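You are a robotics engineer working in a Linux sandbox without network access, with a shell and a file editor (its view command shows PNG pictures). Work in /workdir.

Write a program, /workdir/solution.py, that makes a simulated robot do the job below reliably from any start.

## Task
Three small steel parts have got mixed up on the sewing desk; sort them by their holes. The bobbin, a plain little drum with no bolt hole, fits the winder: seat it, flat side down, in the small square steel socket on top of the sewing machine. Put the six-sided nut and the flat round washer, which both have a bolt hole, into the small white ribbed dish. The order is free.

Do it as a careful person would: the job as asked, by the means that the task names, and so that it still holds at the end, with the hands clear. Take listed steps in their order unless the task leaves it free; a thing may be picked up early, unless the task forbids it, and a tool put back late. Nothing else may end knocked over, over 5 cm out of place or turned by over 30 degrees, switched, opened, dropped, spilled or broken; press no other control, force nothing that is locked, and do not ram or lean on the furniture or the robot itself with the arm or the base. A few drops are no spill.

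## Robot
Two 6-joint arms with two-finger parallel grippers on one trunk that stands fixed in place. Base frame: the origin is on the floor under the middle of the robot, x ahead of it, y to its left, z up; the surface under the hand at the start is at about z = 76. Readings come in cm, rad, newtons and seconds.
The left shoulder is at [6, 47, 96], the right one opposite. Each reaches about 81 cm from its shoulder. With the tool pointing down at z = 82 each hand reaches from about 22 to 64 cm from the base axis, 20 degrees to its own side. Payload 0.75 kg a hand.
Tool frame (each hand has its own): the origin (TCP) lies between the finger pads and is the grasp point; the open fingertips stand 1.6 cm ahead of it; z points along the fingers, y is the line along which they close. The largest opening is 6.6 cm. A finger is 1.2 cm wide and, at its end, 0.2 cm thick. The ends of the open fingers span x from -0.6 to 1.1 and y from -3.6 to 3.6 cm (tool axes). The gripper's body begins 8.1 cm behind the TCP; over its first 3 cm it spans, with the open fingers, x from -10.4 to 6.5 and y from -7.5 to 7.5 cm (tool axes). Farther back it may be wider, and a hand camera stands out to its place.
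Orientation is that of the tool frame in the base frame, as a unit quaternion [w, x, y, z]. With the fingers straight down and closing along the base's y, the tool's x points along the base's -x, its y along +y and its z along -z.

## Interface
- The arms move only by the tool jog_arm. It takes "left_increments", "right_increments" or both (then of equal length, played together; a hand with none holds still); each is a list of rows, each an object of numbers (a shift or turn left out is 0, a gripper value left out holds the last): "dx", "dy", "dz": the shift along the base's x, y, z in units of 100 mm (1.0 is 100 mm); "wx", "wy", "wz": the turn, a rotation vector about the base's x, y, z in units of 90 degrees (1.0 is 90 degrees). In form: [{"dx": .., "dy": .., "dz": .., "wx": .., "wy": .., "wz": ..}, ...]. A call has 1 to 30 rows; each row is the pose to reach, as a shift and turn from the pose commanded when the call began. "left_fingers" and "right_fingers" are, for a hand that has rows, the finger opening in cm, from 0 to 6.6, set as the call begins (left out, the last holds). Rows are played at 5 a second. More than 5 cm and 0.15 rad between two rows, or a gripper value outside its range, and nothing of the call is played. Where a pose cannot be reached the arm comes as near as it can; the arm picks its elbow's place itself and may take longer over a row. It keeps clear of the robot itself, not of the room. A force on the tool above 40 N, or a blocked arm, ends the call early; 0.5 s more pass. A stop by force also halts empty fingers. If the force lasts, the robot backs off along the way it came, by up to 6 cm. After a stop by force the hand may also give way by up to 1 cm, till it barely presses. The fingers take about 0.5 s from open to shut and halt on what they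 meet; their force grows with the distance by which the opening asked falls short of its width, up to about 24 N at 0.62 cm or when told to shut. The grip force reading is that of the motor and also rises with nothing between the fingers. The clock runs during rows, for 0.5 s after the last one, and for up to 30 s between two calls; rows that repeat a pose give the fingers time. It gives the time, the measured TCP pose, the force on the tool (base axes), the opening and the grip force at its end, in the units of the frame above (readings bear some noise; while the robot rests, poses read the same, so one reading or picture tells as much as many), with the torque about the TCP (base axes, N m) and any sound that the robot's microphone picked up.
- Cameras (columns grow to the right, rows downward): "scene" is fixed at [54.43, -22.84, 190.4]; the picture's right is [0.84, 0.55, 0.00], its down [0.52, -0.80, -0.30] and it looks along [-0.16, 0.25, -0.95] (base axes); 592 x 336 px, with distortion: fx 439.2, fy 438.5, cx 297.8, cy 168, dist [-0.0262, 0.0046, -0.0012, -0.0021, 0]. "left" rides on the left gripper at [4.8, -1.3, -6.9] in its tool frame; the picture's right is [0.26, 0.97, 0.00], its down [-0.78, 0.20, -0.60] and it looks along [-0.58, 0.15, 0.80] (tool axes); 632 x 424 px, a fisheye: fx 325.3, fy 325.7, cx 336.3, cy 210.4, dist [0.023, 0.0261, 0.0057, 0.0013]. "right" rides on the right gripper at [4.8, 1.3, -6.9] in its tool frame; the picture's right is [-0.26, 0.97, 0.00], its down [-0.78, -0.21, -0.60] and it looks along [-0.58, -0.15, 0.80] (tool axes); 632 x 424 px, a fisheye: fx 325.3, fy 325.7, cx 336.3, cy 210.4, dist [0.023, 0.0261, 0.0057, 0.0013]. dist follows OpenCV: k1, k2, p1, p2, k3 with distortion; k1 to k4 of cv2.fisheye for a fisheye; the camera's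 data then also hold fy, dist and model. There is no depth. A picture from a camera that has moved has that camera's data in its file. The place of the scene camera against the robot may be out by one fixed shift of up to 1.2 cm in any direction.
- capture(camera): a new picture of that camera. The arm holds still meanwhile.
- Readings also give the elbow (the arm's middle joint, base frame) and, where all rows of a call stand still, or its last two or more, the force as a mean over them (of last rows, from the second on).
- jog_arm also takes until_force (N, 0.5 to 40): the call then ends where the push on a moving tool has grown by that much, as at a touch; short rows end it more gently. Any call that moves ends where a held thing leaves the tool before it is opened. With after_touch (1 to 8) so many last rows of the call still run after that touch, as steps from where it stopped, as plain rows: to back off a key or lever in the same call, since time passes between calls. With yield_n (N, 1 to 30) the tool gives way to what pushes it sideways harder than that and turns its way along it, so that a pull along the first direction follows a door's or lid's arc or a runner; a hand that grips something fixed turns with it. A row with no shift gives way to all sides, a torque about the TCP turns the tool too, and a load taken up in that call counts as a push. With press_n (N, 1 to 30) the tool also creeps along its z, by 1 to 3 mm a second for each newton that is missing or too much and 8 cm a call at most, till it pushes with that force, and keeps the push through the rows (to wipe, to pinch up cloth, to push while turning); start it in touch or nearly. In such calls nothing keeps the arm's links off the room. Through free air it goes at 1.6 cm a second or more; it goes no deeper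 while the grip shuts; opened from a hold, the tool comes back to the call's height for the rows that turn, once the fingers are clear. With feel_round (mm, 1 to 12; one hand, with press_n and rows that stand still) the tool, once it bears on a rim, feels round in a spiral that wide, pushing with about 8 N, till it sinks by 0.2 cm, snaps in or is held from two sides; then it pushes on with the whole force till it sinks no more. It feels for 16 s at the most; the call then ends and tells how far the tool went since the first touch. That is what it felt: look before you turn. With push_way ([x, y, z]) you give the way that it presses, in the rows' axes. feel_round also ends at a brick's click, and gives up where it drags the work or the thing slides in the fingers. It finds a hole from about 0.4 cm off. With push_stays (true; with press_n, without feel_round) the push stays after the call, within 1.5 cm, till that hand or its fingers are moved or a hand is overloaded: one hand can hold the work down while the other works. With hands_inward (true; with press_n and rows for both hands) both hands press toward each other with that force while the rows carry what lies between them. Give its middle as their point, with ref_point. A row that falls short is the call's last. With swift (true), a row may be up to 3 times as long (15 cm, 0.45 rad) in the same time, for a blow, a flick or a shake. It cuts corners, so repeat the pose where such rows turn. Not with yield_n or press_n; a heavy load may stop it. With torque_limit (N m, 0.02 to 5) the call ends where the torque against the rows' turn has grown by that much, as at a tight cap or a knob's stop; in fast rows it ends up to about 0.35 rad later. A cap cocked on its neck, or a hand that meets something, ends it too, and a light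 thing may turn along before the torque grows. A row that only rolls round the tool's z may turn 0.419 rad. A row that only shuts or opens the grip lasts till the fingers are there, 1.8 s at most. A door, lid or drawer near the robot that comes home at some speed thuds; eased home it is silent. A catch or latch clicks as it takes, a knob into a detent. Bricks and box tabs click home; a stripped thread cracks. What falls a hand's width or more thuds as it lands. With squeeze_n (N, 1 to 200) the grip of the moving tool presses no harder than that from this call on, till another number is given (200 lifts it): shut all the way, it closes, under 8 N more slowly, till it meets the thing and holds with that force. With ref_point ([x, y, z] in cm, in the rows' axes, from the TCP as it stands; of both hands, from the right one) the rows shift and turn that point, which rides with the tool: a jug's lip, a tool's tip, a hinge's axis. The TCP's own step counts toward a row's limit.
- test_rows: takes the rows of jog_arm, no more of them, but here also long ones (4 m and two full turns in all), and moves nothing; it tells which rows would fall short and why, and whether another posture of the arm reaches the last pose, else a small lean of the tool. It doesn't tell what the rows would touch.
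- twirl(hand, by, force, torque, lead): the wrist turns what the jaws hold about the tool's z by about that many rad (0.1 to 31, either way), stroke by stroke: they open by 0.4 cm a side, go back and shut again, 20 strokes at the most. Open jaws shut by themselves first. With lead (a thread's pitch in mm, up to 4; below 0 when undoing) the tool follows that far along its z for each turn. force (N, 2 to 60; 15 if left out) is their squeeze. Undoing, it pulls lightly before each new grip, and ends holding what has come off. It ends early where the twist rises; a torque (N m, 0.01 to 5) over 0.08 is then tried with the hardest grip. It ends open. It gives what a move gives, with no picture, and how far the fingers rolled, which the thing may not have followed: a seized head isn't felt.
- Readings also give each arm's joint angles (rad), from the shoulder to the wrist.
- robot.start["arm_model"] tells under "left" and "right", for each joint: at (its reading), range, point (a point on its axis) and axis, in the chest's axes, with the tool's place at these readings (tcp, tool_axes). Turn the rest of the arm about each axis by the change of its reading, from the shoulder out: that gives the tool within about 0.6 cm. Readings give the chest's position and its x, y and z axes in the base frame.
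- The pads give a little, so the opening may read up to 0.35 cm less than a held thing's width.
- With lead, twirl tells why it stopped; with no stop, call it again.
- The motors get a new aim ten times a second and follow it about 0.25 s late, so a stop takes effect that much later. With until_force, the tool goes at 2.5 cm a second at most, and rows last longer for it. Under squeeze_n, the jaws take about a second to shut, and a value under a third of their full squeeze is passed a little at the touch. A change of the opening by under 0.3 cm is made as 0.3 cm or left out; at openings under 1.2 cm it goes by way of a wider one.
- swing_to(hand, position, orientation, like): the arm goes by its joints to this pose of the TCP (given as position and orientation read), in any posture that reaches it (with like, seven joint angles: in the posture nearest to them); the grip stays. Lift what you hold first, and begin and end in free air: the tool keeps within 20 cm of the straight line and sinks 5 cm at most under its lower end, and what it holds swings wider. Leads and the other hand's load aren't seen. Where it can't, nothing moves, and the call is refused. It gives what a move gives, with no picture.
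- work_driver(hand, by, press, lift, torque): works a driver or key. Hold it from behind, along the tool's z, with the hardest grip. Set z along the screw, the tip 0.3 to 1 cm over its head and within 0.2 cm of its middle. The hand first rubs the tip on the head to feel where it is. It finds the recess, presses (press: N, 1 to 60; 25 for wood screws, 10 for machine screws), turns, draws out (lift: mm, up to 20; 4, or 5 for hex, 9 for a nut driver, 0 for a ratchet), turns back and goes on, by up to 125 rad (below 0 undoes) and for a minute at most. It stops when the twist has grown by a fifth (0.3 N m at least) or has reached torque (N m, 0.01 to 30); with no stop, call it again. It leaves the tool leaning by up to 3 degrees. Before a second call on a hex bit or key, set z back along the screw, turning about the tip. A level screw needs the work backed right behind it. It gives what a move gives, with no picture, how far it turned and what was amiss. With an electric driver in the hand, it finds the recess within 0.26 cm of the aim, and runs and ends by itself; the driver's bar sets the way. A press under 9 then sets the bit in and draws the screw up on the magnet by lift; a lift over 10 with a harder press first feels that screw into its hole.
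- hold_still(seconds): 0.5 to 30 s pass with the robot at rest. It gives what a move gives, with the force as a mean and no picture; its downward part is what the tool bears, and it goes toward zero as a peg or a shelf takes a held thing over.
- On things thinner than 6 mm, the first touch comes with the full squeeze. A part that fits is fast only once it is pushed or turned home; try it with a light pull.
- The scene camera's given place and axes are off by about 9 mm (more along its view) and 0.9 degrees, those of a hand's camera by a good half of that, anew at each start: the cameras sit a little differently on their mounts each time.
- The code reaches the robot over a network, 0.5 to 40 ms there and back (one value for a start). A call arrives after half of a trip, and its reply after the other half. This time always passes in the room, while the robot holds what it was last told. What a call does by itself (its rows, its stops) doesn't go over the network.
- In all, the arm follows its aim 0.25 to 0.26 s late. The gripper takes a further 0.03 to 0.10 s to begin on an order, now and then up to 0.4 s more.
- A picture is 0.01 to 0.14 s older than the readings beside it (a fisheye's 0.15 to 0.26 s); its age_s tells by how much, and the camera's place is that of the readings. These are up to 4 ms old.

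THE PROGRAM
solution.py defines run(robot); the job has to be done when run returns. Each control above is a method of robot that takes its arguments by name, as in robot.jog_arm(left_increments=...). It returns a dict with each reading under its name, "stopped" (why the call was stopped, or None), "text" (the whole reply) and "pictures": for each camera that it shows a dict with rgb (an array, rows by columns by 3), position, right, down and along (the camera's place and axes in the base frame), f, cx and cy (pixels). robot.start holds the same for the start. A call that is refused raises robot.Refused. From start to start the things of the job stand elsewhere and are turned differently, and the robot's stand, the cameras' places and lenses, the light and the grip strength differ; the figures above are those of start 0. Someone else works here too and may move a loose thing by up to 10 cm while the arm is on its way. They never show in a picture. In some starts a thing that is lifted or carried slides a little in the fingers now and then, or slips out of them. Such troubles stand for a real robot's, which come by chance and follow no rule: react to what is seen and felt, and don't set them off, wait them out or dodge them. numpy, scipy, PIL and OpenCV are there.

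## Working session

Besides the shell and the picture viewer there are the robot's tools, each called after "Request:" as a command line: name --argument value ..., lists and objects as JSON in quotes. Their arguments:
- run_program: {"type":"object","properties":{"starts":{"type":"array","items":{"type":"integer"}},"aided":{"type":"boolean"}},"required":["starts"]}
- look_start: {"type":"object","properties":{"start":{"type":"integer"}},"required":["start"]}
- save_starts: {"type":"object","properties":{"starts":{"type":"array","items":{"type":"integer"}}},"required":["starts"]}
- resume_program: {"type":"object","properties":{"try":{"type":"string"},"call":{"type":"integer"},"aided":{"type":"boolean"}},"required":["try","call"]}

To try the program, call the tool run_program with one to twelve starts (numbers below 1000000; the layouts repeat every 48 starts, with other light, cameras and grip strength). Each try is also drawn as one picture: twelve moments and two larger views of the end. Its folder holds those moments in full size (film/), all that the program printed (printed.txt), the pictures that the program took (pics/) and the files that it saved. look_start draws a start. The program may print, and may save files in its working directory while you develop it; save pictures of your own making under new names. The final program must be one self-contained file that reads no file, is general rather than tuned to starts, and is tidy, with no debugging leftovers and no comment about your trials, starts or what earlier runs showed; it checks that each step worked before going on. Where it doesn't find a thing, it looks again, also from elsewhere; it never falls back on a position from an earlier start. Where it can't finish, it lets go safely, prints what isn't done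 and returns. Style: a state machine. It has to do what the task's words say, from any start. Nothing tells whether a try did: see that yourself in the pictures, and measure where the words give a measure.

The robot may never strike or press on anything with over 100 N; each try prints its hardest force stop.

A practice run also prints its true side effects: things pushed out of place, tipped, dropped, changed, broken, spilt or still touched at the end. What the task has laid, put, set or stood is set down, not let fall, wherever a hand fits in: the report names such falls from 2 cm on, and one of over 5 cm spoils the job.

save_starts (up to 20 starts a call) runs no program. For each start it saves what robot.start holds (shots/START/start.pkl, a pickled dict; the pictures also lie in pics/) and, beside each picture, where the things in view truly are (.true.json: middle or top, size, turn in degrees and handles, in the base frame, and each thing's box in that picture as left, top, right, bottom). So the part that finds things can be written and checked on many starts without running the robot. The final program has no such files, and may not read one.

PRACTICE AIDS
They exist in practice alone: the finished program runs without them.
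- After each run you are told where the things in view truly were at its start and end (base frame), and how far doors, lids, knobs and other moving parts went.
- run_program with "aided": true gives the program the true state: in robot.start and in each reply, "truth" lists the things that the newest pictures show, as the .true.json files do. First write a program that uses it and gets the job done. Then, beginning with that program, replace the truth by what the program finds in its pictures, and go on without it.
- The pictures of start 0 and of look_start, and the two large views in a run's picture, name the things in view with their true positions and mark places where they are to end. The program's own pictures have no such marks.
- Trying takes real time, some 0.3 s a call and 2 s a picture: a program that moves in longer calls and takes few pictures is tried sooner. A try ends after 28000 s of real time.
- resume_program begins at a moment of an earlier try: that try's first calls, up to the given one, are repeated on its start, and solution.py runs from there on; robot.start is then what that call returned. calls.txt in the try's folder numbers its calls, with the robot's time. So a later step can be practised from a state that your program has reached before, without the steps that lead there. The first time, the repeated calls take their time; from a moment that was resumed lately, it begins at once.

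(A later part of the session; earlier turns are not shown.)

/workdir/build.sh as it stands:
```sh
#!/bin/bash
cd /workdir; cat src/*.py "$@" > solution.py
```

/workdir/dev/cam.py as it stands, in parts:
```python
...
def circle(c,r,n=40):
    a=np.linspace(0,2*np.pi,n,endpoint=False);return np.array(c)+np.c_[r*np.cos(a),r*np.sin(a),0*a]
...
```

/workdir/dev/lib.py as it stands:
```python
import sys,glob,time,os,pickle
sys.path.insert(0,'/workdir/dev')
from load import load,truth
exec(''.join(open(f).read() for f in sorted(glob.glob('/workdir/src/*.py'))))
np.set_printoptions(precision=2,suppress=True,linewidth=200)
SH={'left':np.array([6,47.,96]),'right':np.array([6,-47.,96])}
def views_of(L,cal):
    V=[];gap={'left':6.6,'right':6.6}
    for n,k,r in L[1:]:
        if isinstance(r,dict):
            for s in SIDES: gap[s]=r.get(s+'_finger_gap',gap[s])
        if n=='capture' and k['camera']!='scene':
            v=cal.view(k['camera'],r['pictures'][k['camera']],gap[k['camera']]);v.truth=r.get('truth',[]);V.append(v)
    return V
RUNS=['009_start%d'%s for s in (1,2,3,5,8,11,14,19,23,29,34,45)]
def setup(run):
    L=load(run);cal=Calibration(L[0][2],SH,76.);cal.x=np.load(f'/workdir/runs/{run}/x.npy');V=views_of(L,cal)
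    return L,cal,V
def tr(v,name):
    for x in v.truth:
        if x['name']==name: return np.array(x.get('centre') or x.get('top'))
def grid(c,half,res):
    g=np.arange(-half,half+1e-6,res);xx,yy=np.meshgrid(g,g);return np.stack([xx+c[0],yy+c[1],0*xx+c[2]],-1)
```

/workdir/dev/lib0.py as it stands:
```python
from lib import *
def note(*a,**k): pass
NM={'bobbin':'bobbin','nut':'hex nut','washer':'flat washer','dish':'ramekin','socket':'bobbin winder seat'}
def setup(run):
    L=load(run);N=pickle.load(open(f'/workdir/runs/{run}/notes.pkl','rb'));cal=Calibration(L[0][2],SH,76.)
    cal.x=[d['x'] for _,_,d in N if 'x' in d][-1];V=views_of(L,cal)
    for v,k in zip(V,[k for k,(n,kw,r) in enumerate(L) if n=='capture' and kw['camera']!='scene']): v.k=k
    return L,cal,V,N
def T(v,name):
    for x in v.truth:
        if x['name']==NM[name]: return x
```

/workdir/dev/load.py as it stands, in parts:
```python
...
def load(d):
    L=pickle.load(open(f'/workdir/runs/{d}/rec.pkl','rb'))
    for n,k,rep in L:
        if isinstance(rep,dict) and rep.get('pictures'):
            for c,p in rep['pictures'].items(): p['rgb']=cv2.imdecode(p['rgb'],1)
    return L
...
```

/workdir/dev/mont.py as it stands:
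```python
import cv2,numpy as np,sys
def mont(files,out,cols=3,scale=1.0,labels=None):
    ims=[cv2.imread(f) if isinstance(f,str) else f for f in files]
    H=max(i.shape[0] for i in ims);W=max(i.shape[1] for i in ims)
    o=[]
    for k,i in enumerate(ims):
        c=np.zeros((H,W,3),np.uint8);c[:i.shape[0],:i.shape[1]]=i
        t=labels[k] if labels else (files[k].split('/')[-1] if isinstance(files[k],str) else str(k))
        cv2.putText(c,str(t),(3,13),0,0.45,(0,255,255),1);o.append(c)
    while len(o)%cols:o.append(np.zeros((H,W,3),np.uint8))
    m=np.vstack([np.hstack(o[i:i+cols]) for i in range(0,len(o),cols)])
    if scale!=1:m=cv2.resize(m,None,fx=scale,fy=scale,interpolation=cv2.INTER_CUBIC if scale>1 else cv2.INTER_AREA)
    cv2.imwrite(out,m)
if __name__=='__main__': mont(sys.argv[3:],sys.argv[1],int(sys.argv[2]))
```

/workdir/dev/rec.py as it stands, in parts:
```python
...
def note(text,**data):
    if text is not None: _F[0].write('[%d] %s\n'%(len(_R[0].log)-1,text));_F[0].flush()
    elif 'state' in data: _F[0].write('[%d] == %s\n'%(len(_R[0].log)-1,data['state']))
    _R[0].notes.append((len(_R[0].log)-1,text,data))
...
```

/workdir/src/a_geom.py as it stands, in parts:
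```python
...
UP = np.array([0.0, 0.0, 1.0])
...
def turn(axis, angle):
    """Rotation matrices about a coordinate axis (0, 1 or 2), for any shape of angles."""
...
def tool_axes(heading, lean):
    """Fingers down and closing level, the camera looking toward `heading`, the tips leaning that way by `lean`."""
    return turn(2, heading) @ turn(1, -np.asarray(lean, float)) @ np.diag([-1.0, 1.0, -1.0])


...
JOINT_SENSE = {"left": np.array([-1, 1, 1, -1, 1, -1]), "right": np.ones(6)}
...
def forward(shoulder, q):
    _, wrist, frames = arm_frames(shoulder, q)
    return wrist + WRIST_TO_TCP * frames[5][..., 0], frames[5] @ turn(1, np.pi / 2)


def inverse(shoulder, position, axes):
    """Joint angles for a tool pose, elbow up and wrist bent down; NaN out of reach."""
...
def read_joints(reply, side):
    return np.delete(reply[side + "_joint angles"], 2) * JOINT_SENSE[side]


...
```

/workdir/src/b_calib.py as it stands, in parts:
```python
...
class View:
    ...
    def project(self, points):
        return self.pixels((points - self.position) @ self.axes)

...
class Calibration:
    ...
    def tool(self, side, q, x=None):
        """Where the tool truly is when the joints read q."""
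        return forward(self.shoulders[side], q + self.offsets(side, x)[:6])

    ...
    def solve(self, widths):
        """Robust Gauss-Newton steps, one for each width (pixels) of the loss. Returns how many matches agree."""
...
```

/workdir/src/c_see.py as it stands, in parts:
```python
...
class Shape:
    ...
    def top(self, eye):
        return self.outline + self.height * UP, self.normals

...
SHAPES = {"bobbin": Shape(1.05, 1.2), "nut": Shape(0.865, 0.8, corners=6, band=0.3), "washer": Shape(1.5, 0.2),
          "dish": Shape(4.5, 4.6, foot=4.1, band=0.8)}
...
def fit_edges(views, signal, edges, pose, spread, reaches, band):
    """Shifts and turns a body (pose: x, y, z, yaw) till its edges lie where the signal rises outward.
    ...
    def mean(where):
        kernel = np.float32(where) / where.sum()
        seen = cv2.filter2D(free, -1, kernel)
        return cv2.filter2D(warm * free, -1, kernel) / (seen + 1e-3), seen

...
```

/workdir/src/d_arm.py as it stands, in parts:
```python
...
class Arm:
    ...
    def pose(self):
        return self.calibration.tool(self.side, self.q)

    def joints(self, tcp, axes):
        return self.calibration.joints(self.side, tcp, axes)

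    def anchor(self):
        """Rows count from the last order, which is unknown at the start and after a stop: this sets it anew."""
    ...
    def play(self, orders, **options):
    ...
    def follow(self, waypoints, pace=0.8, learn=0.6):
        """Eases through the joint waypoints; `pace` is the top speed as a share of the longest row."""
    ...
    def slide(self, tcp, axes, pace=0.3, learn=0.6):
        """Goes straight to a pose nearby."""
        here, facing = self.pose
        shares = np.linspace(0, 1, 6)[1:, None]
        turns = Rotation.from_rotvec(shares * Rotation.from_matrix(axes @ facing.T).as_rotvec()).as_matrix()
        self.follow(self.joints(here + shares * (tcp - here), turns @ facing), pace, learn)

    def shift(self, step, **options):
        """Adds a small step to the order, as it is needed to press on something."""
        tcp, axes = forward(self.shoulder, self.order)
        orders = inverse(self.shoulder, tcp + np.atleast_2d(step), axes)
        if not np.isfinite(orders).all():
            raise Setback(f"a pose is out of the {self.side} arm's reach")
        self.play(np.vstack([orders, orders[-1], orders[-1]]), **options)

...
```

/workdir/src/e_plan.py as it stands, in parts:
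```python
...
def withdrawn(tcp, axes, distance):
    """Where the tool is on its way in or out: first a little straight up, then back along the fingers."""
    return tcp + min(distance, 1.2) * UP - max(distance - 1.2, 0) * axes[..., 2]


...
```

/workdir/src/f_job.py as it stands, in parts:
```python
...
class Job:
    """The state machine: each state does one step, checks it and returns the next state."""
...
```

```bash
cd /workdir; cat > dev/exp3.py <<'E'


def run(robot):
    rng=np.random.default_rng(0)
    job=Job(robot);arm=job.arms['left'];arm.anchor()
    def nudge(step,js):
        q=arm.q;p=forward(arm.shoulder,q)[0];J=np.array([(forward(arm.shoulder,q+np.eye(6)[j]*1e-4)[0]-p)/1e-4 for j in js]).T
        d=np.zeros(6);d[list(js)]=np.linalg.solve(J,step);arm.play([arm.order+d]*3)
    modes={'cart':lambda s:arm.shift(s),'134':lambda s:nudge(s,(1,3,4)),'014':lambda s:nudge(s,(0,1,4))}
    for c,h,l in (((55.5,7,108),-60,42),((46,10,108),-70,25)):
        R=tool_axes(np.radians(h),np.radians(l));c=np.array(c,float)
        arm.follow([arm.joints(c+[-8,8,8],R)])
        for name,move in modes.items():
            for trial in range(4):
                g=c+rng.uniform(-.3,.3,3)
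                arm.slide(withdrawn(g,R,6),R);arm.slide(g+2.2*UP,R);arm.slide(g+1.1*UP,R);o=''
                for n in range(10):
                    e=g+1.0*UP-arm.pose[0]
                    if np.hypot(*e[:2])<.05: break
                    move(e*[.8,.8,0])
                o+='n%d %s'%(n,arm.pose[0]-g)
                for z in (.7,.4,.1):
                    e=g+z*UP-arm.pose[0];move(np.r_[e[:2]*.7,np.clip(e[2],-.5,0)]);o+=' %s'%(arm.pose[0]-g)
                note(f'{l} {name} {o} F{np.linalg.norm(arm.reply["left_force"]):.0f}')
        note(f'{np.degrees(arm.q)} {np.degrees(arm.band).ravel()}')
E
./build.sh dev/exp3.py dev/rec.py
```

```text
(no output)
```

Request:
run_program --starts '[1,39]' --aided true

```text
start 1: the program ran to its end; ended at 460 s after 315 calls; force stops 0; side effects: none; picture: runs/013_start1/film.png
truly, at the start (base frame, cm): bobbin middle [26.4, 10.4, 76.6], turned -14.0 degrees; bobbin winder seat top [52.2, 8.0, 102.0], turned -90.0 degrees; hex nut middle [31.5, -4.8, 76.4], turned -129.0 degrees; ramekin middle [49.0, -16.7, 78.3], turned 84.0 degrees; flat washer middle [27.8, -17.1, 76.1], turned 47.0 degrees; sewing machine run button middle [48.8, 33.0, 93.0], slid to -0.0 (shut 0.0, open 0.3); thread spool middle [38.0, 50.0, 78.2], turned -90.0 degrees; flat battery middle [38.0, -34.0, 76.7], turned -90.0 degrees; flat battery middle [38.0, -30.0, 76.7], turned -82.0 degrees; battery charger middle [52.0, -45.0, 77.7], turned -90.0 degrees
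truly, at the end (base frame, cm): bobbin middle [26.4, 10.4, 76.6], turned -14.0 degrees; bobbin winder seat top [52.2, 8.0, 102.0], turned -90.0 degrees; hex nut middle [31.5, -4.8, 76.4], turned -129.0 degrees; ramekin middle [49.0, -16.7, 78.3], turned 84.0 degrees; flat washer middle [27.8, -17.1, 76.1], turned 47.0 degrees; sewing machine winder lever middle [55.9, 4.5, 102.7], slid to 0.0 (shut 0.0, open 1.2); sewing machine stitch dial middle [47.0, 7.5, 92.0], turned to 0.0 degrees (shut 0.0, open 180.0); sewing machine handwheel middle [54.0, 0.8, 96.0], turned to 0.0 degrees (shut 0.0, open 360.0); sewing machine middle [54.0, 20.0, 91.5], turned -90.0 degrees; sewing machine run button middle [48.8, 33.0, 93.0], slid to -0.0 (shut 0.0, open 0.3); sewing machine power switch middle [45.2, 6.0, 79.2], slid to -0.0 (shut 0.0, open 1.2); flat battery middle [38.0, -34.0, 76.7], turned -90.0 degrees; flat battery middle [38.0, -30.0, 76.7], turned -82.0 degrees; battery charger middle [52.0, -45.0, 77.7], turned -90.0 degrees; rubber stamp middle [62.0, -18.0, 79.4], turned -90.0 degrees
truly, parts that move: sewing machine run button slides from 0 (shut) to 3 (open) mm: -0 at the start, -0 to -0 on the way, -0 at the end; sewing machine winder lever slides from 0 (shut) to 12 (open) mm: 0 at the start, 0 to 0 on the way, 0 at the end; sewing machine stitch dial turns from 0 (shut) to 180 (open) degrees: 0 at the start, 0 to 0 on the way, 0 at the end; sewing machine handwheel turns from 0 (shut) to 360 (open) degrees: 0 at the start, 0 to 0 on the way, 0 at the end; sewing machine power switch slides from 0 (shut) to 12 (open) mm: -0 at the start, -0 to -0 on the way, -0 at the end

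start 39: the program crashed; ended at 49 s after 30 calls; force stops 1, the hardest at 40 N; side effects: none; picture: runs/013_start39/film.png
truly, at the start (base frame, cm): bobbin middle [32.4, 12.8, 76.6], turned -33.0 degrees; bobbin winder seat top [57.2, 8.0, 102.0], turned -90.0 degrees; hex nut middle [32.2, -2.3, 76.4], turned 89.0 degrees; ramekin middle [57.9, -19.9, 78.3], turned -150.0 degrees; flat washer middle [38.9, -24.1, 76.1], turned -57.0 degrees; sewing machine run button middle [53.8, 33.0, 93.0], slid to -0.0 (shut 0.0, open 0.3); thread spool middle [43.0, 50.0, 78.2], turned -90.0 degrees; flat battery middle [43.0, -34.0, 76.7], turned -90.0 degrees; flat battery middle [43.0, -30.0, 76.7], turned -82.0 degrees
truly, at the end (base frame, cm): bobbin middle [32.4, 12.8, 76.6], turned -33.0 degrees; bobbin winder seat top [57.2, 8.0, 102.0], turned -90.0 degrees; hex nut middle [32.2, -2.3, 76.4], turned 89.0 degrees; ramekin middle [57.9, -19.9, 78.3], turned -150.0 degrees; flat washer middle [38.9, -24.1, 76.1], turned -57.0 degrees; sewing machine winder lever middle [60.9, 4.5, 102.7], slid to 0.0 (shut 0.0, open 1.2); sewing machine handwheel middle [59.0, 0.8, 96.0], turned to 0.0 degrees (shut 0.0, open 360.0); sewing machine stitch dial middle [52.0, 7.5, 92.0], turned to 0.0 degrees (shut 0.0, open 180.0); sewing machine middle [59.0, 20.0, 91.5], turned -90.0 degrees; sewing machine power switch middle [50.2, 6.0, 79.2], slid to -0.0 (shut 0.0, open 1.2); rubber stamp middle [67.0, -18.0, 79.4], turned -90.0 degrees; sewing machine cord middle [82.7, -1.0, 77.9]; flat battery middle [43.0, -34.0, 76.7], turned -90.0 degrees; sewing machine plug middle [92.8, -8.0, 90.0], turned -90.0 degrees; flat battery middle [43.0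, -30.0, 76.7], turned -82.0 degrees
truly, parts that move: sewing machine run button slides from 0 (shut) to 3 (open) mm: -0 at the start, -0 to -0 on the way, -0 at the end; sewing machine winder lever slides from 0 (shut) to 12 (open) mm: 0 at the start, 0 to 0 on the way, 0 at the end; sewing machine stitch dial turns from 0 (shut) to 180 (open) degrees: 0 at the start, 0 to 0 on the way, 0 at the end; sewing machine handwheel turns from 0 (shut) to 360 (open) degrees: 0 at the start, 0 to 0 on the way, 0 at the end; sewing machine power switch slides from 0 (shut) to 12 (open) mm: -0 at the start, -0 to -0 on the way, -0 at the end
Traceback (most recent call last):
  File "solution.py", line 1095, in run
    try: _run(r)
         ~~~~^^^
  File "solution.py", line 1055, in run
    arm.slide(withdrawn(g,R,6),R);arm.slide(g+2.2*UP,R);arm.slide(g+1.1*UP,R);o=''
                                                        ~~~~~~~~~^^^^^^^^^^^^
  File "solution.py", line 591, in slide
    self.follow(self.joints(here + shares * (tcp - here), turns @ facing), pace, learn)
    ~~~~~~~~~~~^^^^^^^^^^^^^^^^^^^^^^^^^^^^^^^^^^^^^^^^^^^^^^^^^^^^^^^^^^^^^^^^^^^^^^^^
  File "solution.py", line 581, in follow
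    self.play(orders + orders[-1:] * 2)
    ~~~~~~~~~^^^^^^^^^^^^^^^^^^^^^^^^^^
  File "solution.py", line 561, in play
    raise Setback(f"the {self.side} arm was stopped ({reason})")
<run_path>.Setback: the left arm was stopped (stopped in row 4 (left hand): the force on the tool passed its limit at 40 N (the readings are from after the stop); the commanded pose is now the measured one)
```

```bash
cd /workdir/runs; cat 013_start1/notes.txt 013_start39/notes.txt
```

```text
[10] 42 cart n2 [-0.02 -0.04  0.47] [-0.02 -0.04  0.47] [0.03 0.05 0.3 ] [0.04 0.08 0.31] F35
[26] 42 cart n9 [0.07 0.1  1.46] [ 0.11 -0.03  1.05] [0.12 0.03 0.07] [ 0.11 -0.04  0.1 ] F32
[42] 42 cart n9 [-0.07 -0.    1.06] [ 0.   -0.01  0.79] [0.01 0.02 0.35] [0.04 0.04 0.12] F35
[58] 42 cart n9 [-0.08 -0.04  1.36] [ 0.12 -0.09  0.83] [ 0.   -0.01  0.47] [ 0.03 -0.04 -0.03] F34
[74] 42 134 n9 [0.06 0.12 1.61] [0.08 0.08 1.48] [-0.14  0.07  1.77] [-0.22  0.12  1.48] F26
[90] 42 134 n9 [ 0.1  -0.04  2.  ] [-0.23  0.1   1.66] [-0.15  0.16  1.65] [-0.09  0.11  1.71] F8
[106] 42 134 n9 [-0.02  0.08  2.15] [0.03 0.06 2.08] [-0.01  0.15  1.99] [-0.18  0.23  1.68] F26
[115] 42 134 n3 [-0.02 -0.04  1.74] [-0.04  0.01  1.65] [-0.06  0.16  1.56] [-0.1   0.15  1.69] F26
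[124] 42 014 n3 [-0.01 -0.01  1.56] [-0.29  0.03  1.79] [-0.24  0.01  1.83] [-0.2  -0.01  1.79] F11
[132] 42 014 n2 [0.01 0.02 1.47] [0.04 0.05 1.39] [-0.09  0.04  1.27] [-0.22  0.1   1.17] F21
[143] 42 014 n5 [ 0.01 -0.04  1.59] [-0.06  0.12  1.43] [0.01 0.11 1.4 ] [-0.12  0.12  1.19] F6
[153] 42 014 n4 [-0.   -0.02  1.64] [-0.06  0.01  1.52] [-0.25  0.12  1.5 ] [-0.03  0.02  1.46] F24
[153] [-33.4   35.41  40.91 -19.42  65.78  28.99] [-0.14 -3.38  0.05 -0.4  -1.17 -0.15  0.2  -0.15  0.54  0.   -0.29  0.47]
[169] 25 cart n9 [-0.03  0.04  2.37] [ 0.1  -0.04  1.97] [ 0.18 -0.08  0.99] [ 0.14 -0.05 -0.02] F28
[183] 25 cart n8 [-0.03 -0.    1.35] [ 0.1  -0.09  0.9 ] [ 0.02 -0.    0.33] [ 0.02 -0.02  0.14] F30
[199] 25 cart n9 [-0.03  0.01  3.27] [ 0.09 -0.07  3.2 ] [ 0.13 -0.08  1.86] [ 0.21 -0.11  0.77] F16
[213] 25 cart n8 [0.   0.01 1.53] [-0.06 -0.06  1.09] [-0.05 -0.04  0.56] [-0.1  -0.09 -0.01] F29
[227] 25 134 n8 [-0.02  0.01  1.18] [-0.02  0.06  1.15] [-0.1   0.12  1.12] [-0.05  0.08  1.14] F13
[240] 25 134 n7 [-0.    0.01  0.98] [-0.05  0.04  0.96] [-0.22  0.16  0.88] [-0.15  0.12  0.69] F18
[247] 25 134 n1 [ 0.03 -0.03  0.97] [-0.02  0.01  0.97] [-0.22  0.15  0.81] [-0.19  0.13  0.82] F22
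[260] 25 134 n7 [0.02 0.05 1.05] [-0.08  0.12  0.97] [-0.01  0.07  1.04] [-0.08  0.07  0.99] F7
[276] 25 014 n9 [ 0.09 -0.11  1.1 ] [-0.16  0.07  1.26] [-0.22 -0.02  1.11] [-0.22 -0.02  1.11] F10
[283] 25 014 n1 [ 0.03 -0.03  1.15] [-0.23  0.16  0.96] [-0.1   0.06  1.02] [-0.02  0.14  1.02] F6
[299] 25 014 n9 [ 0.04 -0.07  1.  ] [-0.09  0.02  0.97] [-0.22  0.11  0.88] [-0.18  0.07  0.92] F4
[315] 25 014 n9 [-0.02  0.09  1.01] [-0.04 -0.03  0.97] [-0.17  0.06  0.9 ] [-0.18  0.07  0.87] F2
[315] [-38.1   23.72  54.37 -13.41  81.02  31.63] [-0.04 -3.    0.23 -0.44 -0.63 -0.03  0.23 -0.86  0.73 -0.29  0.25  0.15]
[11] 42 cart n3 [-0.01  0.04  0.35] [-0.01  0.04  0.35] [-0.01  0.04  0.35] [-0.04 -0.07  0.28] F38
[26] 42 cart n9 [-0.03 -0.02  1.71] [ 0.09 -0.03  1.04] [ 0.1  -0.05 -0.14] [ 0.1  -0.05 -0.14] F37
Traceback (most recent call last):
  File "solution.py", line 1095, in run
    try: _run(r)
         ~~~~^^^
  File "solution.py", line 1055, in run
    arm.slide(withdrawn(g,R,6),R);arm.slide(g+2.2*UP,R);arm.slide(g+1.1*UP,R);o=''
                                                        ~~~~~~~~~^^^^^^^^^^^^
  File "solution.py", line 591, in slide
    self.follow(self.joints(here + shares * (tcp - here), turns @ facing), pace, learn)
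    ~~~~~~~~~~~^^^^^^^^^^^^^^^^^^^^^^^^^^^^^^^^^^^^^^^^^^^^^^^^^^^^^^^^^^^^^^^^^^^^^^^^
  File "solution.py", line 581, in follow
    self.play(orders + orders[-1:] * 2)
    ~~~~~~~~~^^^^^^^^^^^^^^^^^^^^^^^^^^
  File "solution.py", line 561, in play
    raise Setback(f"the {self.side} arm was stopped ({reason})")
<run_path>.Setback: the left arm was stopped (stopped in row 4 (left hand): the force on the tool passed its limit at 40 N (the readings are from after the stop); the commanded pose is now the measured one)
```

```bash
cd /workdir; cat > dev/exp4.py <<'E'


def run(robot):
    rng=np.random.default_rng(0)
    job=Job(robot);arm=job.arms['left'];arm.anchor()
    def swing(order):
        tcp, axes = forward(arm.shoulder, order)
        arm.note(robot.swing_to(hand=arm.side, position=tcp.tolist(),orientation=np.roll(Rotation.from_matrix(axes).as_quat(), 1).tolist(),like=np.insert(order*JOINT_SENSE[arm.side],2,0).tolist()))
        arm.order=order
    c,h,l=(55.5,7,109),-60,42
    R=tool_axes(np.radians(h),np.radians(l));c=np.array(c,float)
    arm.follow([arm.joints(c+[-8,8,8],R)])
    swing(arm.joints(c,R)+arm.band.mean(0));note(arm.reply['text'][:60])
    for j in (0,1,2,3,4):
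        for s in (1,-1):
            e=np.zeros(6);e[j]=np.radians(s);swing(arm.order+e*(2.6 if j==1 else 1.5));Q=[];lag=[];F=[]
            for k in range(6):
                swing(arm.order+e*.1);Q.append(arm.q);lag.append((arm.order-arm.q)[j]);F.append(np.linalg.norm(arm.reply['left_force']))
            note(f"{j} {s} lag {np.degrees(lag)} moved {np.degrees(np.ptp(Q,axis=0))} F {max(F):.0f} t {arm.reply['time']} {arm.reply['stopped']}")
E
./build.sh dev/exp4.py dev/rec.py
```

```text
(no output)
```

Request:
run_program --starts '[39]' --aided true

```text
start 39: the program ran to its end; ended at 57 s after 73 calls; force stops 0; side effects: none; picture: runs/014_start39/film.png
truly, at the start (base frame, cm): bobbin middle [32.4, 12.8, 76.6], turned -33.0 degrees; bobbin winder seat top [57.2, 8.0, 102.0], turned -90.0 degrees; hex nut middle [32.2, -2.3, 76.4], turned 89.0 degrees; ramekin middle [57.9, -19.9, 78.3], turned -150.0 degrees; flat washer middle [38.9, -24.1, 76.1], turned -57.0 degrees; sewing machine run button middle [53.8, 33.0, 93.0], slid to -0.0 (shut 0.0, open 0.3); thread spool middle [43.0, 50.0, 78.2], turned -90.0 degrees; flat battery middle [43.0, -34.0, 76.7], turned -90.0 degrees; flat battery middle [43.0, -30.0, 76.7], turned -82.0 degrees
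truly, at the end (base frame, cm): bobbin middle [32.4, 12.8, 76.6], turned -33.0 degrees; bobbin winder seat top [57.2, 8.0, 102.0], turned -90.0 degrees; hex nut middle [32.2, -2.3, 76.4], turned 89.0 degrees; ramekin middle [57.9, -19.9, 78.3], turned -150.0 degrees; flat washer middle [38.9, -24.1, 76.1], turned -57.0 degrees; sewing machine winder lever middle [60.9, 4.5, 102.7], slid to 0.0 (shut 0.0, open 1.2); sewing machine handwheel middle [59.0, 0.8, 96.0], turned to 0.0 degrees (shut 0.0, open 360.0); sewing machine stitch dial middle [52.0, 7.5, 92.0], turned to 0.0 degrees (shut 0.0, open 180.0); sewing machine middle [59.0, 20.0, 91.5], turned -90.0 degrees; sewing machine power switch middle [50.2, 6.0, 79.2], slid to -0.0 (shut 0.0, open 1.2); rubber stamp middle [67.0, -18.0, 79.4], turned -90.0 degrees; sewing machine cord middle [82.7, -1.0, 77.9]; sewing machine plug middle [92.8, -8.0, 90.0], turned -90.0 degrees; flat battery middle [43.0, -34.0, 76.7], turned -90.0 degrees; flat battery middle [43.0, -30.0, 76.7], turned -82.0 degrees
truly, parts that move: sewing machine run button slides from 0 (shut) to 3 (open) mm: -0 at the start, -0 to -0 on the way, -0 at the end; sewing machine winder lever slides from 0 (shut) to 12 (open) mm: 0 at the start, 0 to 0 on the way, 0 at the end; sewing machine stitch dial turns from 0 (shut) to 180 (open) degrees: 0 at the start, 0 to 0 on the way, 0 at the end; sewing machine handwheel turns from 0 (shut) to 360 (open) degrees: 0 at the start, 0 to 0 on the way, 0 at the end; sewing machine power switch slides from 0 (shut) to 12 (open) mm: -0 at the start, -0 to -0 on the way, -0 at the end
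```

```bash
cd /workdir/runs; cat 014_start39/notes.txt
```

```text
[3] time: 6.2
left_position: [55.32, 7.35, 109.27]
left_orientat
[10] 0 1 lag [0.1  0.2  0.07 0.06 0.16 0.2 ] moved [0.4  0.   0.   0.11 0.   0.34] F 29 t 11.3 None
[17] 0 -1 lag [-0.14 -0.13 -0.23 -0.21 -0.14 -0.13] moved [0.52 0.   0.11 0.11 0.11 0.  ] F 35 t 16.4 None
[24] 1 1 lag [ 0.03 -0.67 -0.57 -0.47 -0.37 -0.27] moved [0.   0.8  0.57 0.4  0.69 0.29] F 35 t 21.5 None
[31] 1 -1 lag [-2.8  -2.78 -2.88 -2.98 -3.08 -3.01] moved [0.   0.29 0.34 0.   0.63 0.11] F 40 t 26.6 None
[38] 2 1 lag [-0.05  0.05 -0.48 -0.09  0.12  0.22] moved [0.   0.   0.63 0.11 0.69 0.17] F 38 t 31.7 None
[45] 2 -1 lag [-0.18 -0.28 -0.26  0.1  -0.18 -0.28] moved [0.   0.   0.57 0.11 0.52 0.34] F 36 t 36.8 None
[52] 3 1 lag [ 0.29  0.39 -0.42 -0.32 -0.22 -0.12] moved [0.   0.   0.   0.92 0.   0.4 ] F 37 t 41.8 None
[59] 3 -1 lag [-0.52 -0.51 -0.61 -0.71 -0.81  0.01] moved [0.   0.   0.4  1.03 0.63 0.57] F 39 t 46.9 None
[66] 4 1 lag [-0.18 -0.08  0.07 -0.23 -0.13 -0.03] moved [0.   0.   0.17 0.11 0.4  0.  ] F 34 t 52.0 None
[73] 4 -1 lag [-0.82 -0.18 -0.28 -0.32 -0.42 -0.52] moved [0.   0.   0.11 0.11 0.8  0.17] F 23 t 57.1 None
```

```bash
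cd /workdir/dev; cat > t16.py <<'E'
from lib0 import *
L=load('014_start39');sh=SH['left']
def tau(r):
    q=read_joints(r,'left');p,M=forward(sh,q);J=np.zeros((6,6))
    for j in range(6):
        d=np.zeros(6);d[j]=1e-5;p2,M2=forward(sh,q+d);J[:3,j]=(p2-p)/1e-3;J[3:,j]=Rotation.from_matrix(M2@M.T).as_rotvec()/1e-5
    return J.T@np.r_[r['left_force'],r['left_ft_torque']]
for k in list(range(18,32))+list(range(46,67)):
    n,kw,r=L[k];o=np.delete(kw['like'],2)*JOINT_SENSE['left'];q=read_joints(r,'left')
    print(k,'lag',np.degrees(o-q),'tau',tau(r),'err',forward(sh,o)[0]-r['left_position'])
print(L[50][2]['text'][-400:])
E
python t16.py
```

```text
18 lag [-0.01 -0.01 -0.51 -0.39  0.11  0.15] tau [ 0.44 -4.09 -3.67 -0.44 -1.71 -0.05] err [-0.06 -0.15  0.33]
19 lag [-0.01  0.03 -0.56 -0.39  0.22  0.15] tau [ 0.79 -3.06 -2.1  -0.15 -0.53 -0.03] err [-0.09 -0.13  0.39]
20 lag [-0.01 -0.67 -0.39  0.01 -0.29 -0.02] tau [-2.51  3.56  7.55  0.23  6.32  0.01] err [-0.   -0.04  1.03]
21 lag [-0.01 -0.57 -0.68  0.01  0.22 -0.02] tau [ 1.29 -3.93 -4.56 -0.23 -2.77 -0.05] err [-0.1   0.02  1.06]
22 lag [-0.01 -0.47 -0.96  0.01  0.39 -0.14] tau [ 0.73 -3.27 -4.48 -0.35 -2.98 -0.01] err [-0.06 -0.04  1.13]
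23 lag [-0.01 -0.37 -0.96  0.01  0.39 -0.14] tau [-1.71  2.59  6.07  0.14  5.12  0.01] err [-0.03 -0.05  1.04]
24 lag [-0.01 -0.27 -0.96  0.01  0.39 -0.14] tau [-0.98  0.42  2.25 -0.05  2.3   0.06] err [-0.02 -0.06  0.92]
25 lag [-0.01 -2.87 -0.28 -0.28 -0.41  0.15] tau [-0.25  5.43  4.71  0.46  2.15 -0.05] err [-0.46  0.13  3.43]
26 lag [-0.01 -2.8  -0.39 -0.39  0.11  0.15] tau [ 3.1  -1.78 -7.34  0.19 -7.01 -0.  ] err [-0.57  0.17  3.4 ]
27 lag [-0.01 -2.78 -0.51 -0.39  0.22  0.15] tau [ 1.88 -0.3  -4.39  0.12 -4.72 -0.01] err [-0.55  0.15  3.45]
28 lag [-0.01 -2.88 -0.51 -0.39  0.22  0.15] tau [ 1.07  1.51 -2.59  0.11 -3.74  0.  ] err [-0.57  0.16  3.56]
29 lag [-0.01 -2.98 -0.51 -0.39 -0.01  0.15] tau [ 0.97  3.27  0.83  0.46 -1.02  0.01] err [-0.54  0.15  3.71]
30 lag [-0.01 -3.08 -0.16 -0.39 -0.41  0.15] tau [ 0.08  5.61  4.27  0.54  1.54 -0.02] err [-0.53  0.16  3.68]
31 lag [-0.01 -3.01 -0.16 -0.39 -0.29  0.26] tau [ 2.44 -1.07 -5.58  0.14 -5.47 -0.01] err [-0.55  0.18  3.53]
46 lag [-0.01 -2.67 -0.28  0.19 -0.18 -0.25] tau [ 1.25  0.33 -3.38 -0.06 -3.85 -0.08] err [-0.39  0.28  3.17]
47 lag [-0.01 -2.67 -0.28  0.29 -0.12 -0.31] tau [ 2.   -2.81 -7.46 -0.27 -6.53 -0.03] err [-0.39  0.31  3.15]
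48 lag [-0.01 -2.67 -0.28  0.39 -0.12 -0.31] tau [ 2.19 -2.64 -7.35 -0.21 -6.53 -0.06] err [-0.38  0.33  3.14]
49 lag [-0.01 -2.67 -0.28 -0.42 -0.12  0.09] tau [ 1.45 -0.56 -4.06 -0.06 -4.11 -0.02] err [-0.54  0.14  3.23]
50 lag [-0.01 -2.67 -0.28 -0.32 -0.12  0.09] tau [ 2.06 -0.06 -3.31  0.22 -3.61 -0.02] err [-0.52  0.16  3.23]
51 lag [-0.01 -2.67 -0.28 -0.22 -0.12  0.09] tau [ 1.82  0.46 -3.11  0.2  -3.65 -0.01] err [-0.5   0.18  3.22]
52 lag [-0.01 -2.67 -0.28 -0.12 -0.12  0.09] tau [ 1.84 -0.48 -5.21  0.03 -5.44 -0.02] err [-0.48  0.21  3.21]
53 lag [-0.01 -2.67 -0.28 -0.42 -0.29 -0.02] tau [ 1.34  0.3  -2.67  0.27 -2.92  0.05] err [-0.51  0.13  3.24]
54 lag [-0.01 -2.67 -0.28 -0.52 -0.29 -0.02] tau [ 0.99  0.69 -2.38  0.24 -2.81  0.08] err [-0.53  0.11  3.25]
55 lag [-0.01 -2.67 -0.39 -0.51 -0.12 -0.02] tau [ 1.75 -2.97 -7.91 -0.24 -6.92  0.  ] err [-0.58  0.1   3.29]
56 lag [-0.01 -2.67 -0.39 -0.61 -0.12 -0.02] tau [ 0.74  3.53  1.12  0.5  -0.73  0.05] err [-0.6   0.08  3.3 ]
57 lag [-0.01 -2.67 -0.1  -0.71 -0.52  0.26] tau [-0.55  5.27  4.65  0.53  2.18  0.04] err [-0.52  0.03  3.16]
58 lag [-0.01 -2.67 -0.1  -0.81 -0.52  0.26] tau [ 0.33  2.34  0.25  0.31 -1.02  0.07] err [-0.54  0.    3.17]
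59 lag [-0.01 -2.67 -0.51  0.01  0.11 -0.31] tau [ 2.53 -2.42 -7.51  0.02 -6.81  0.04] err [-0.51  0.26  3.3 ]
60 lag [-0.01 -2.67 -0.39  0.01 -0.28 -0.14] tau [-0.71  5.13  4.38  0.3   1.95 -0.02] err [-0.4   0.21  3.25]
61 lag [-0.01 -2.67 -0.39  0.01 -0.18 -0.14] tau [ 0.03  2.38 -0.13 -0.01 -1.4  -0.04] err [-0.41  0.21  3.23]
62 lag [-0.01 -2.67 -0.39  0.01 -0.08 -0.14] tau [ 0.46  2.29 -0.27  0.05 -1.52 -0.07] err [-0.44  0.22  3.21]
63 lag [-0.01 -2.67 -0.39  0.01  0.07 -0.14] tau [ 1.55 -1.8  -6.51 -0.3  -6.07 -0.06] err [-0.49  0.25  3.17]
64 lag [-0.01 -2.67 -0.56 -0.1  -0.23 -0.14] tau [-0.69  5.62  4.88  0.35  2.23 -0.01] err [-0.39  0.19  3.35]
65 lag [-0.01 -2.67 -0.56 -0.1  -0.13 -0.14] tau [-0.82  5.47  4.55  0.32  1.95 -0.01] err [-0.41  0.2   3.33]
66 lag [-0.01 -2.67 -0.56 -0.1  -0.03 -0.14] tau [ 0.9   3.06  0.48  0.35 -1.21 -0.  ] err [-0.44  0.21  3.31]
osition: [29.99, -47.06, 115.8]
right_orientation: [-0.004, -0.001, 1.0, -0.002]
right_force: [-0.7, -1.3, -2.5]
right_ft_torque: [0.08, -0.32, 0.09]
right_finger_gap: 6.59
right_gripper_force: 0.1
right_joint angles: [0.0, -0.337, 0.0, 1.587, -0.003, 1.901, -0.003]
right_elbow: [1.72, -47.0, 126.31]
chest position: [0.01, 0.01, 96.0]
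chest axes: [[1.0, 0.0, 0.0], [0.0, 1.0, 0.0], [0.0, 0.0, 1.0]]
```

```bash
cd /workdir/dev; cat > t17.py <<'E'
from lib0 import *
L=load('014_start39');sh=SH['left']
D=[(kw,r) for n,kw,r in L[4:]]
F=np.array([r['left_force'] for kw,r in D]);Tq=np.array([r['left_ft_torque'] for kw,r in D]);Q=np.array([read_joints(r,'left') for kw,r in D])
u=np.array([.8,-.6,0]);v=np.array([.6,.8,0])
for pr in (4,2,1):
  for qr in (6,3,2):
    O=np.array([inverse(sh,np.round(kw['position'],pr),Rotation.from_quat(np.roll(np.round(kw['orientation'],qr),-1)).as_matrix()) for kw,r in D])
    X=np.c_[np.degrees(O-Q),np.ones(len(D))];o=''
    for y in (F@u,F@v,F[:,2]):
        c=np.linalg.lstsq(X,y,rcond=None)[0];o+=' | %.1f/%.1f %s'%(np.std(y-X@c),np.std(y),c[:5].round(0))
    print(pr,qr,o)
for k in range(14,28): print(F[k]@u,F[k]@v,F[k,2],Tq[k],D[k][1].get('left_mean force'),D[k][1]['time'])
E
python t17.py
```

```text
4 6  | 10.4/20.0 [ 18. -10.  45.   1.  52.] | 0.9/1.7 [-3. -1.  4.  0.  4.] | 5.0/7.3 [ 7. -1. 22.  0. 23.]
4 3  | 10.3/20.0 [ 17. -10.  47.   4.  52.] | 0.9/1.7 [-3. -1.  4.  0.  4.] | 5.0/7.3 [ 7. -1. 23.  2. 24.]
4 2  | 10.0/20.0 [ 10. -11.  35.   4.  49.] | 0.9/1.7 [-3. -1.  2.  0.  4.] | 4.8/7.3 [ 5. -1. 18.  3. 22.]
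2 6  | 10.4/20.0 [ 17. -10.  44.   1.  51.] | 0.9/1.7 [-3. -1.  4.  0.  4.] | 5.0/7.3 [ 7. -1. 21.  0. 23.]
2 3  | 10.4/20.0 [ 17. -10.  46.   5.  52.] | 0.9/1.7 [-3. -1.  4.  0.  4.] | 5.0/7.3 [ 7. -1. 23.  2. 24.]
2 2  | 10.0/20.0 [ 10. -11.  35.   5.  49.] | 0.9/1.7 [-3. -1.  2.  0.  4.] | 4.9/7.3 [ 5. -1. 18.  3. 22.]
1 6  | 10.2/20.0 [ 11. -11.  34.   3.  45.] | 0.9/1.7 [-3. -1.  3.  0.  4.] | 4.9/7.3 [ 4. -1. 18.  1. 21.]
1 3  | 10.2/20.0 [ 10. -11.  34.   6.  45.] | 0.9/1.7 [-3. -1.  3.  0.  4.] | 4.9/7.3 [ 4. -1. 18.  2. 20.]
1 2  | 9.7/20.0 [ 11. -12.  31.   5.  45.] | 0.8/1.7 [-2. -1.  2.  1.  4.] | 4.7/7.3 [ 5. -1. 16.  3. 20.]
7.0200000000000005 0.6399999999999993 8.2 [ 0.14  0.33 -0.12] None 17.2
1.56 1.42 5.7 [ 0.18  0.35 -0.15] None 17.9
-32.5 -2.999999999999998 -11.2 [-0.09 -0.28  0.15] None 18.6
13.239999999999998 1.68 8.9 [ 0.25  0.34 -0.08] None 19.4
15.26 0.8199999999999988 8.1 [ 0.23  0.33 -0.14] None 20.1
-27.26 -1.8199999999999974 -8.8 [-0.25 -0.24  0.06] None 20.8
-11.78 -0.9599999999999999 -2.4 [ 0.02  0.05 -0.1 ] None 21.5
-8.18 -0.25999999999999923 -10.3 [-0.26 -0.19  0.1 ] None 22.3
38.239999999999995 3.6799999999999953 9.6 [ 0.29  0.26 -0.07] None 23.0
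25.220000000000002 2.0399999999999974 4.5 [-0.03 -0.05  0.04] None 23.7
20.98 0.86 0.7 [-0.15 -0.18  0.07] None 24.4
6.8 1.0999999999999994 -4.6 [-0.22 -0.3   0.12] None 25.2
-4.98 0.14000000000000035 -10.2 [-0.28 -0.26  0.1 ] None 25.9
30.42 2.939999999999999 7.4 [ 0.24  0.28 -0.1 ] None 26.6
```

```bash
cd /workdir/dev; cat > crop.py <<'E'
from lib0 import *
from mont import mont
def crop(v,P,half=70,f=2.7,marks=()):
    c=v.project(P).astype(int)-half;im=cv2.copyMakeBorder(v.rgb[...,::-1],400,400,400,400,cv2.BORDER_CONSTANT);d=np.clip(c+400,0,900)
    tl=cv2.resize(im[d[1]:d[1]+2*half,d[0]:d[0]+2*half],None,fx=f,fy=f,interpolation=cv2.INTER_CUBIC)
    for pts,col in marks:
        for u in v.project(pts): cv2.circle(tl,tuple(np.int32((u-c+.5)*f)),1,col,-1)
    return tl
if __name__=='__main__':
    tiles=[];lab=[]
    for a in sys.argv[1:]:
        run,rest=a.split(':',1);L,cal,V,N=setup(run)
        for b in rest.split(','):
            k,n=b.split('=');v=[v for v in V if v.k==int(k)][0];x=T(v,n) or T([w for w in V if T(w,n) and w.k<v.k][-1],n)
            h=110 if n=='dish' else 70
            tiles.append(crop(v,np.array(x.get('centre') or x.get('top')),h,189/h));lab.append(run[9:]+':'+b)
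    mont(tiles,'../pics/m0.png',4,labels=lab)
E
python crop.py 012_start3:76=nut,83=nut,86=nut,54=washer,71=dish,93=dish,101=dish,103=dish 012_start39:66=dish,97=dish,80=nut,52=washer
```

```text
(no output)
```

View /workdir/pics/m0.png

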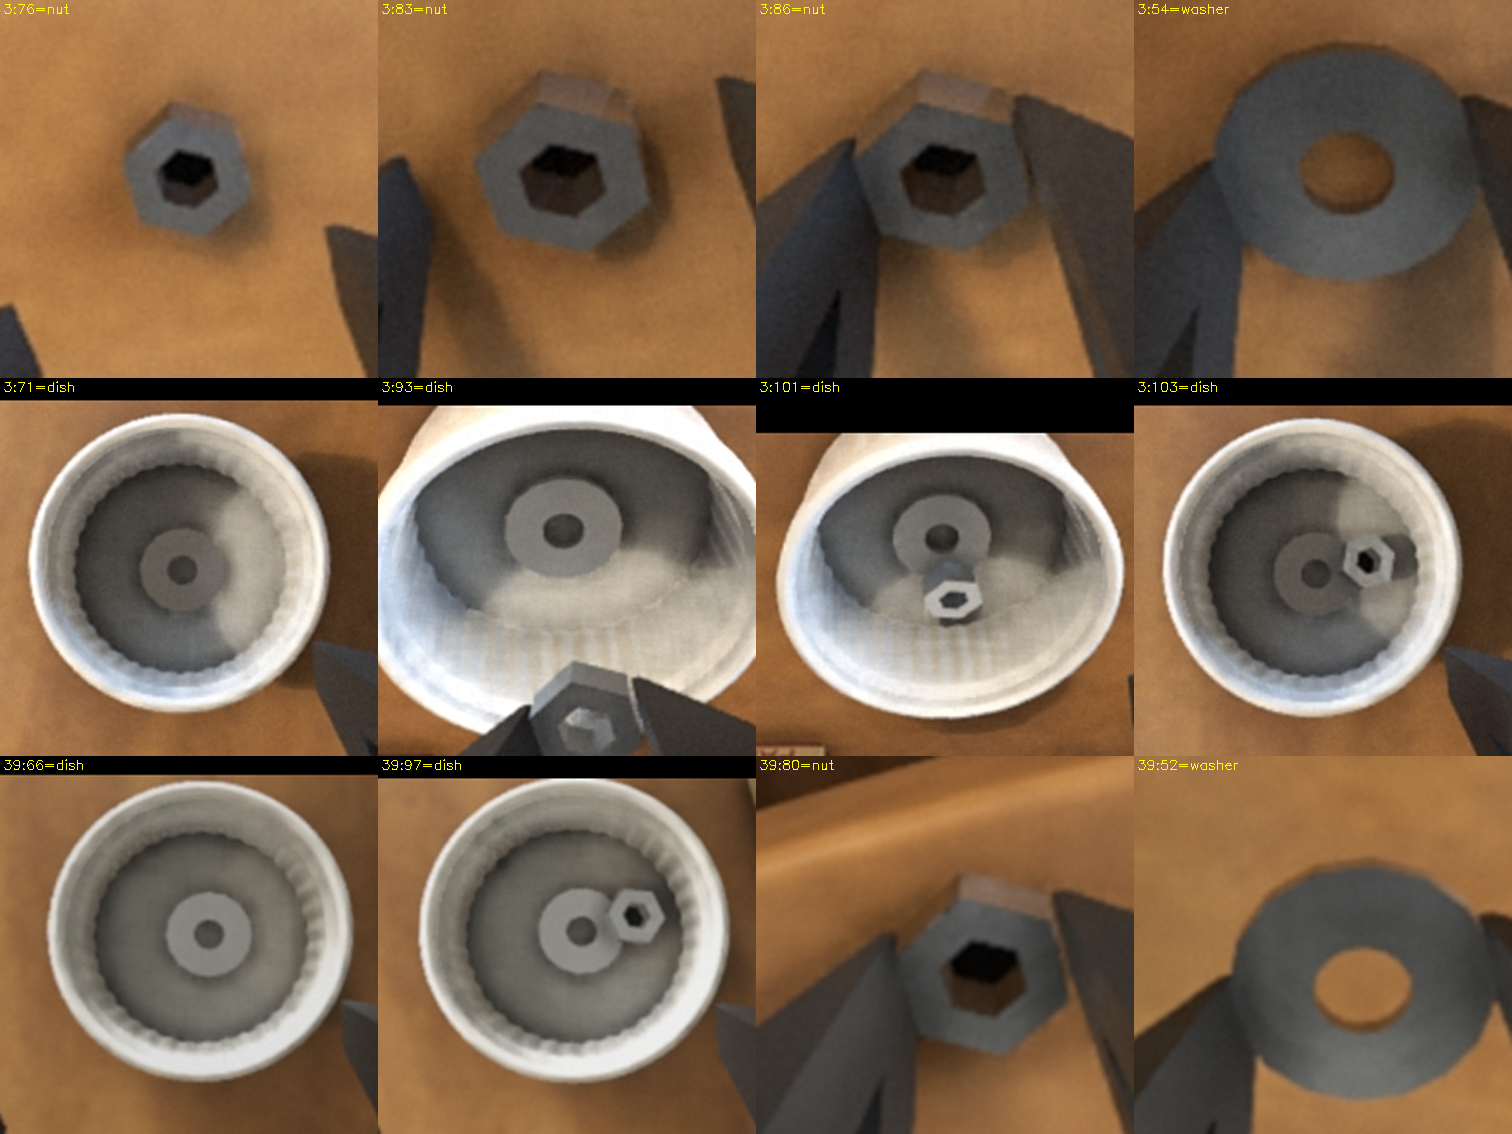

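```bash
cd /workdir/dev; cat > t18.py <<'E'
from crop import *
tiles=[]
for run,k in (('012_start3',76),('012_start39',71),('012_start1',None)):
    L,cal,V,N=setup(run)
    k=k or [a for a,t,d in N if t and t.startswith('refit nut')][-1]
    v=[v for v in V if v.k==k][0];x=T(v,'nut');P=np.r_[x['centre'][:2],cal.desk]
    for y in (0,20,40):
        pose,s,_=fit_edges([v],'warmth',SHAPES['nut'].top,np.r_[P,np.radians(y)],(2,2,1e-3,1),(.8,.3,.15),.3)
        print(x['yaw']%60,y,np.degrees(pose[3])%60,s)
        tiles.append(crop(v,P,45,4,[(pose[:3]+SHAPES['nut'].top(0)[0]@turn(2,pose[3]).T,(0,255,0))]))
    R=cal.tool(v.side,v.q)[1];print('closing',np.degrees(np.arctan2(R[1,1],R[0,1]))%60)
mont(tiles,'../pics/m0.png',3)
E
python t18.py
```

```text
33.0 0 51.61950484949069 0.8912816014402923
33.0 20 32.75960091603543 0.9446411465004177
33.0 40 33.176375786497225 0.9437077597223412
closing 33.48155626914044
29.0 0 39.61633297430333 0.9575796029190242
29.0 20 29.486473323550335 0.9809569240211802
29.0 40 29.74573617429535 0.9811812100484917
closing 30.34866985072337
51.0 0 50.41481910036931 0.9707864439518221
51.0 20 51.321045664523275 0.9699853642908757
51.0 40 50.12975432085456 0.9705889144855627
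closing 51.24398359277893
```

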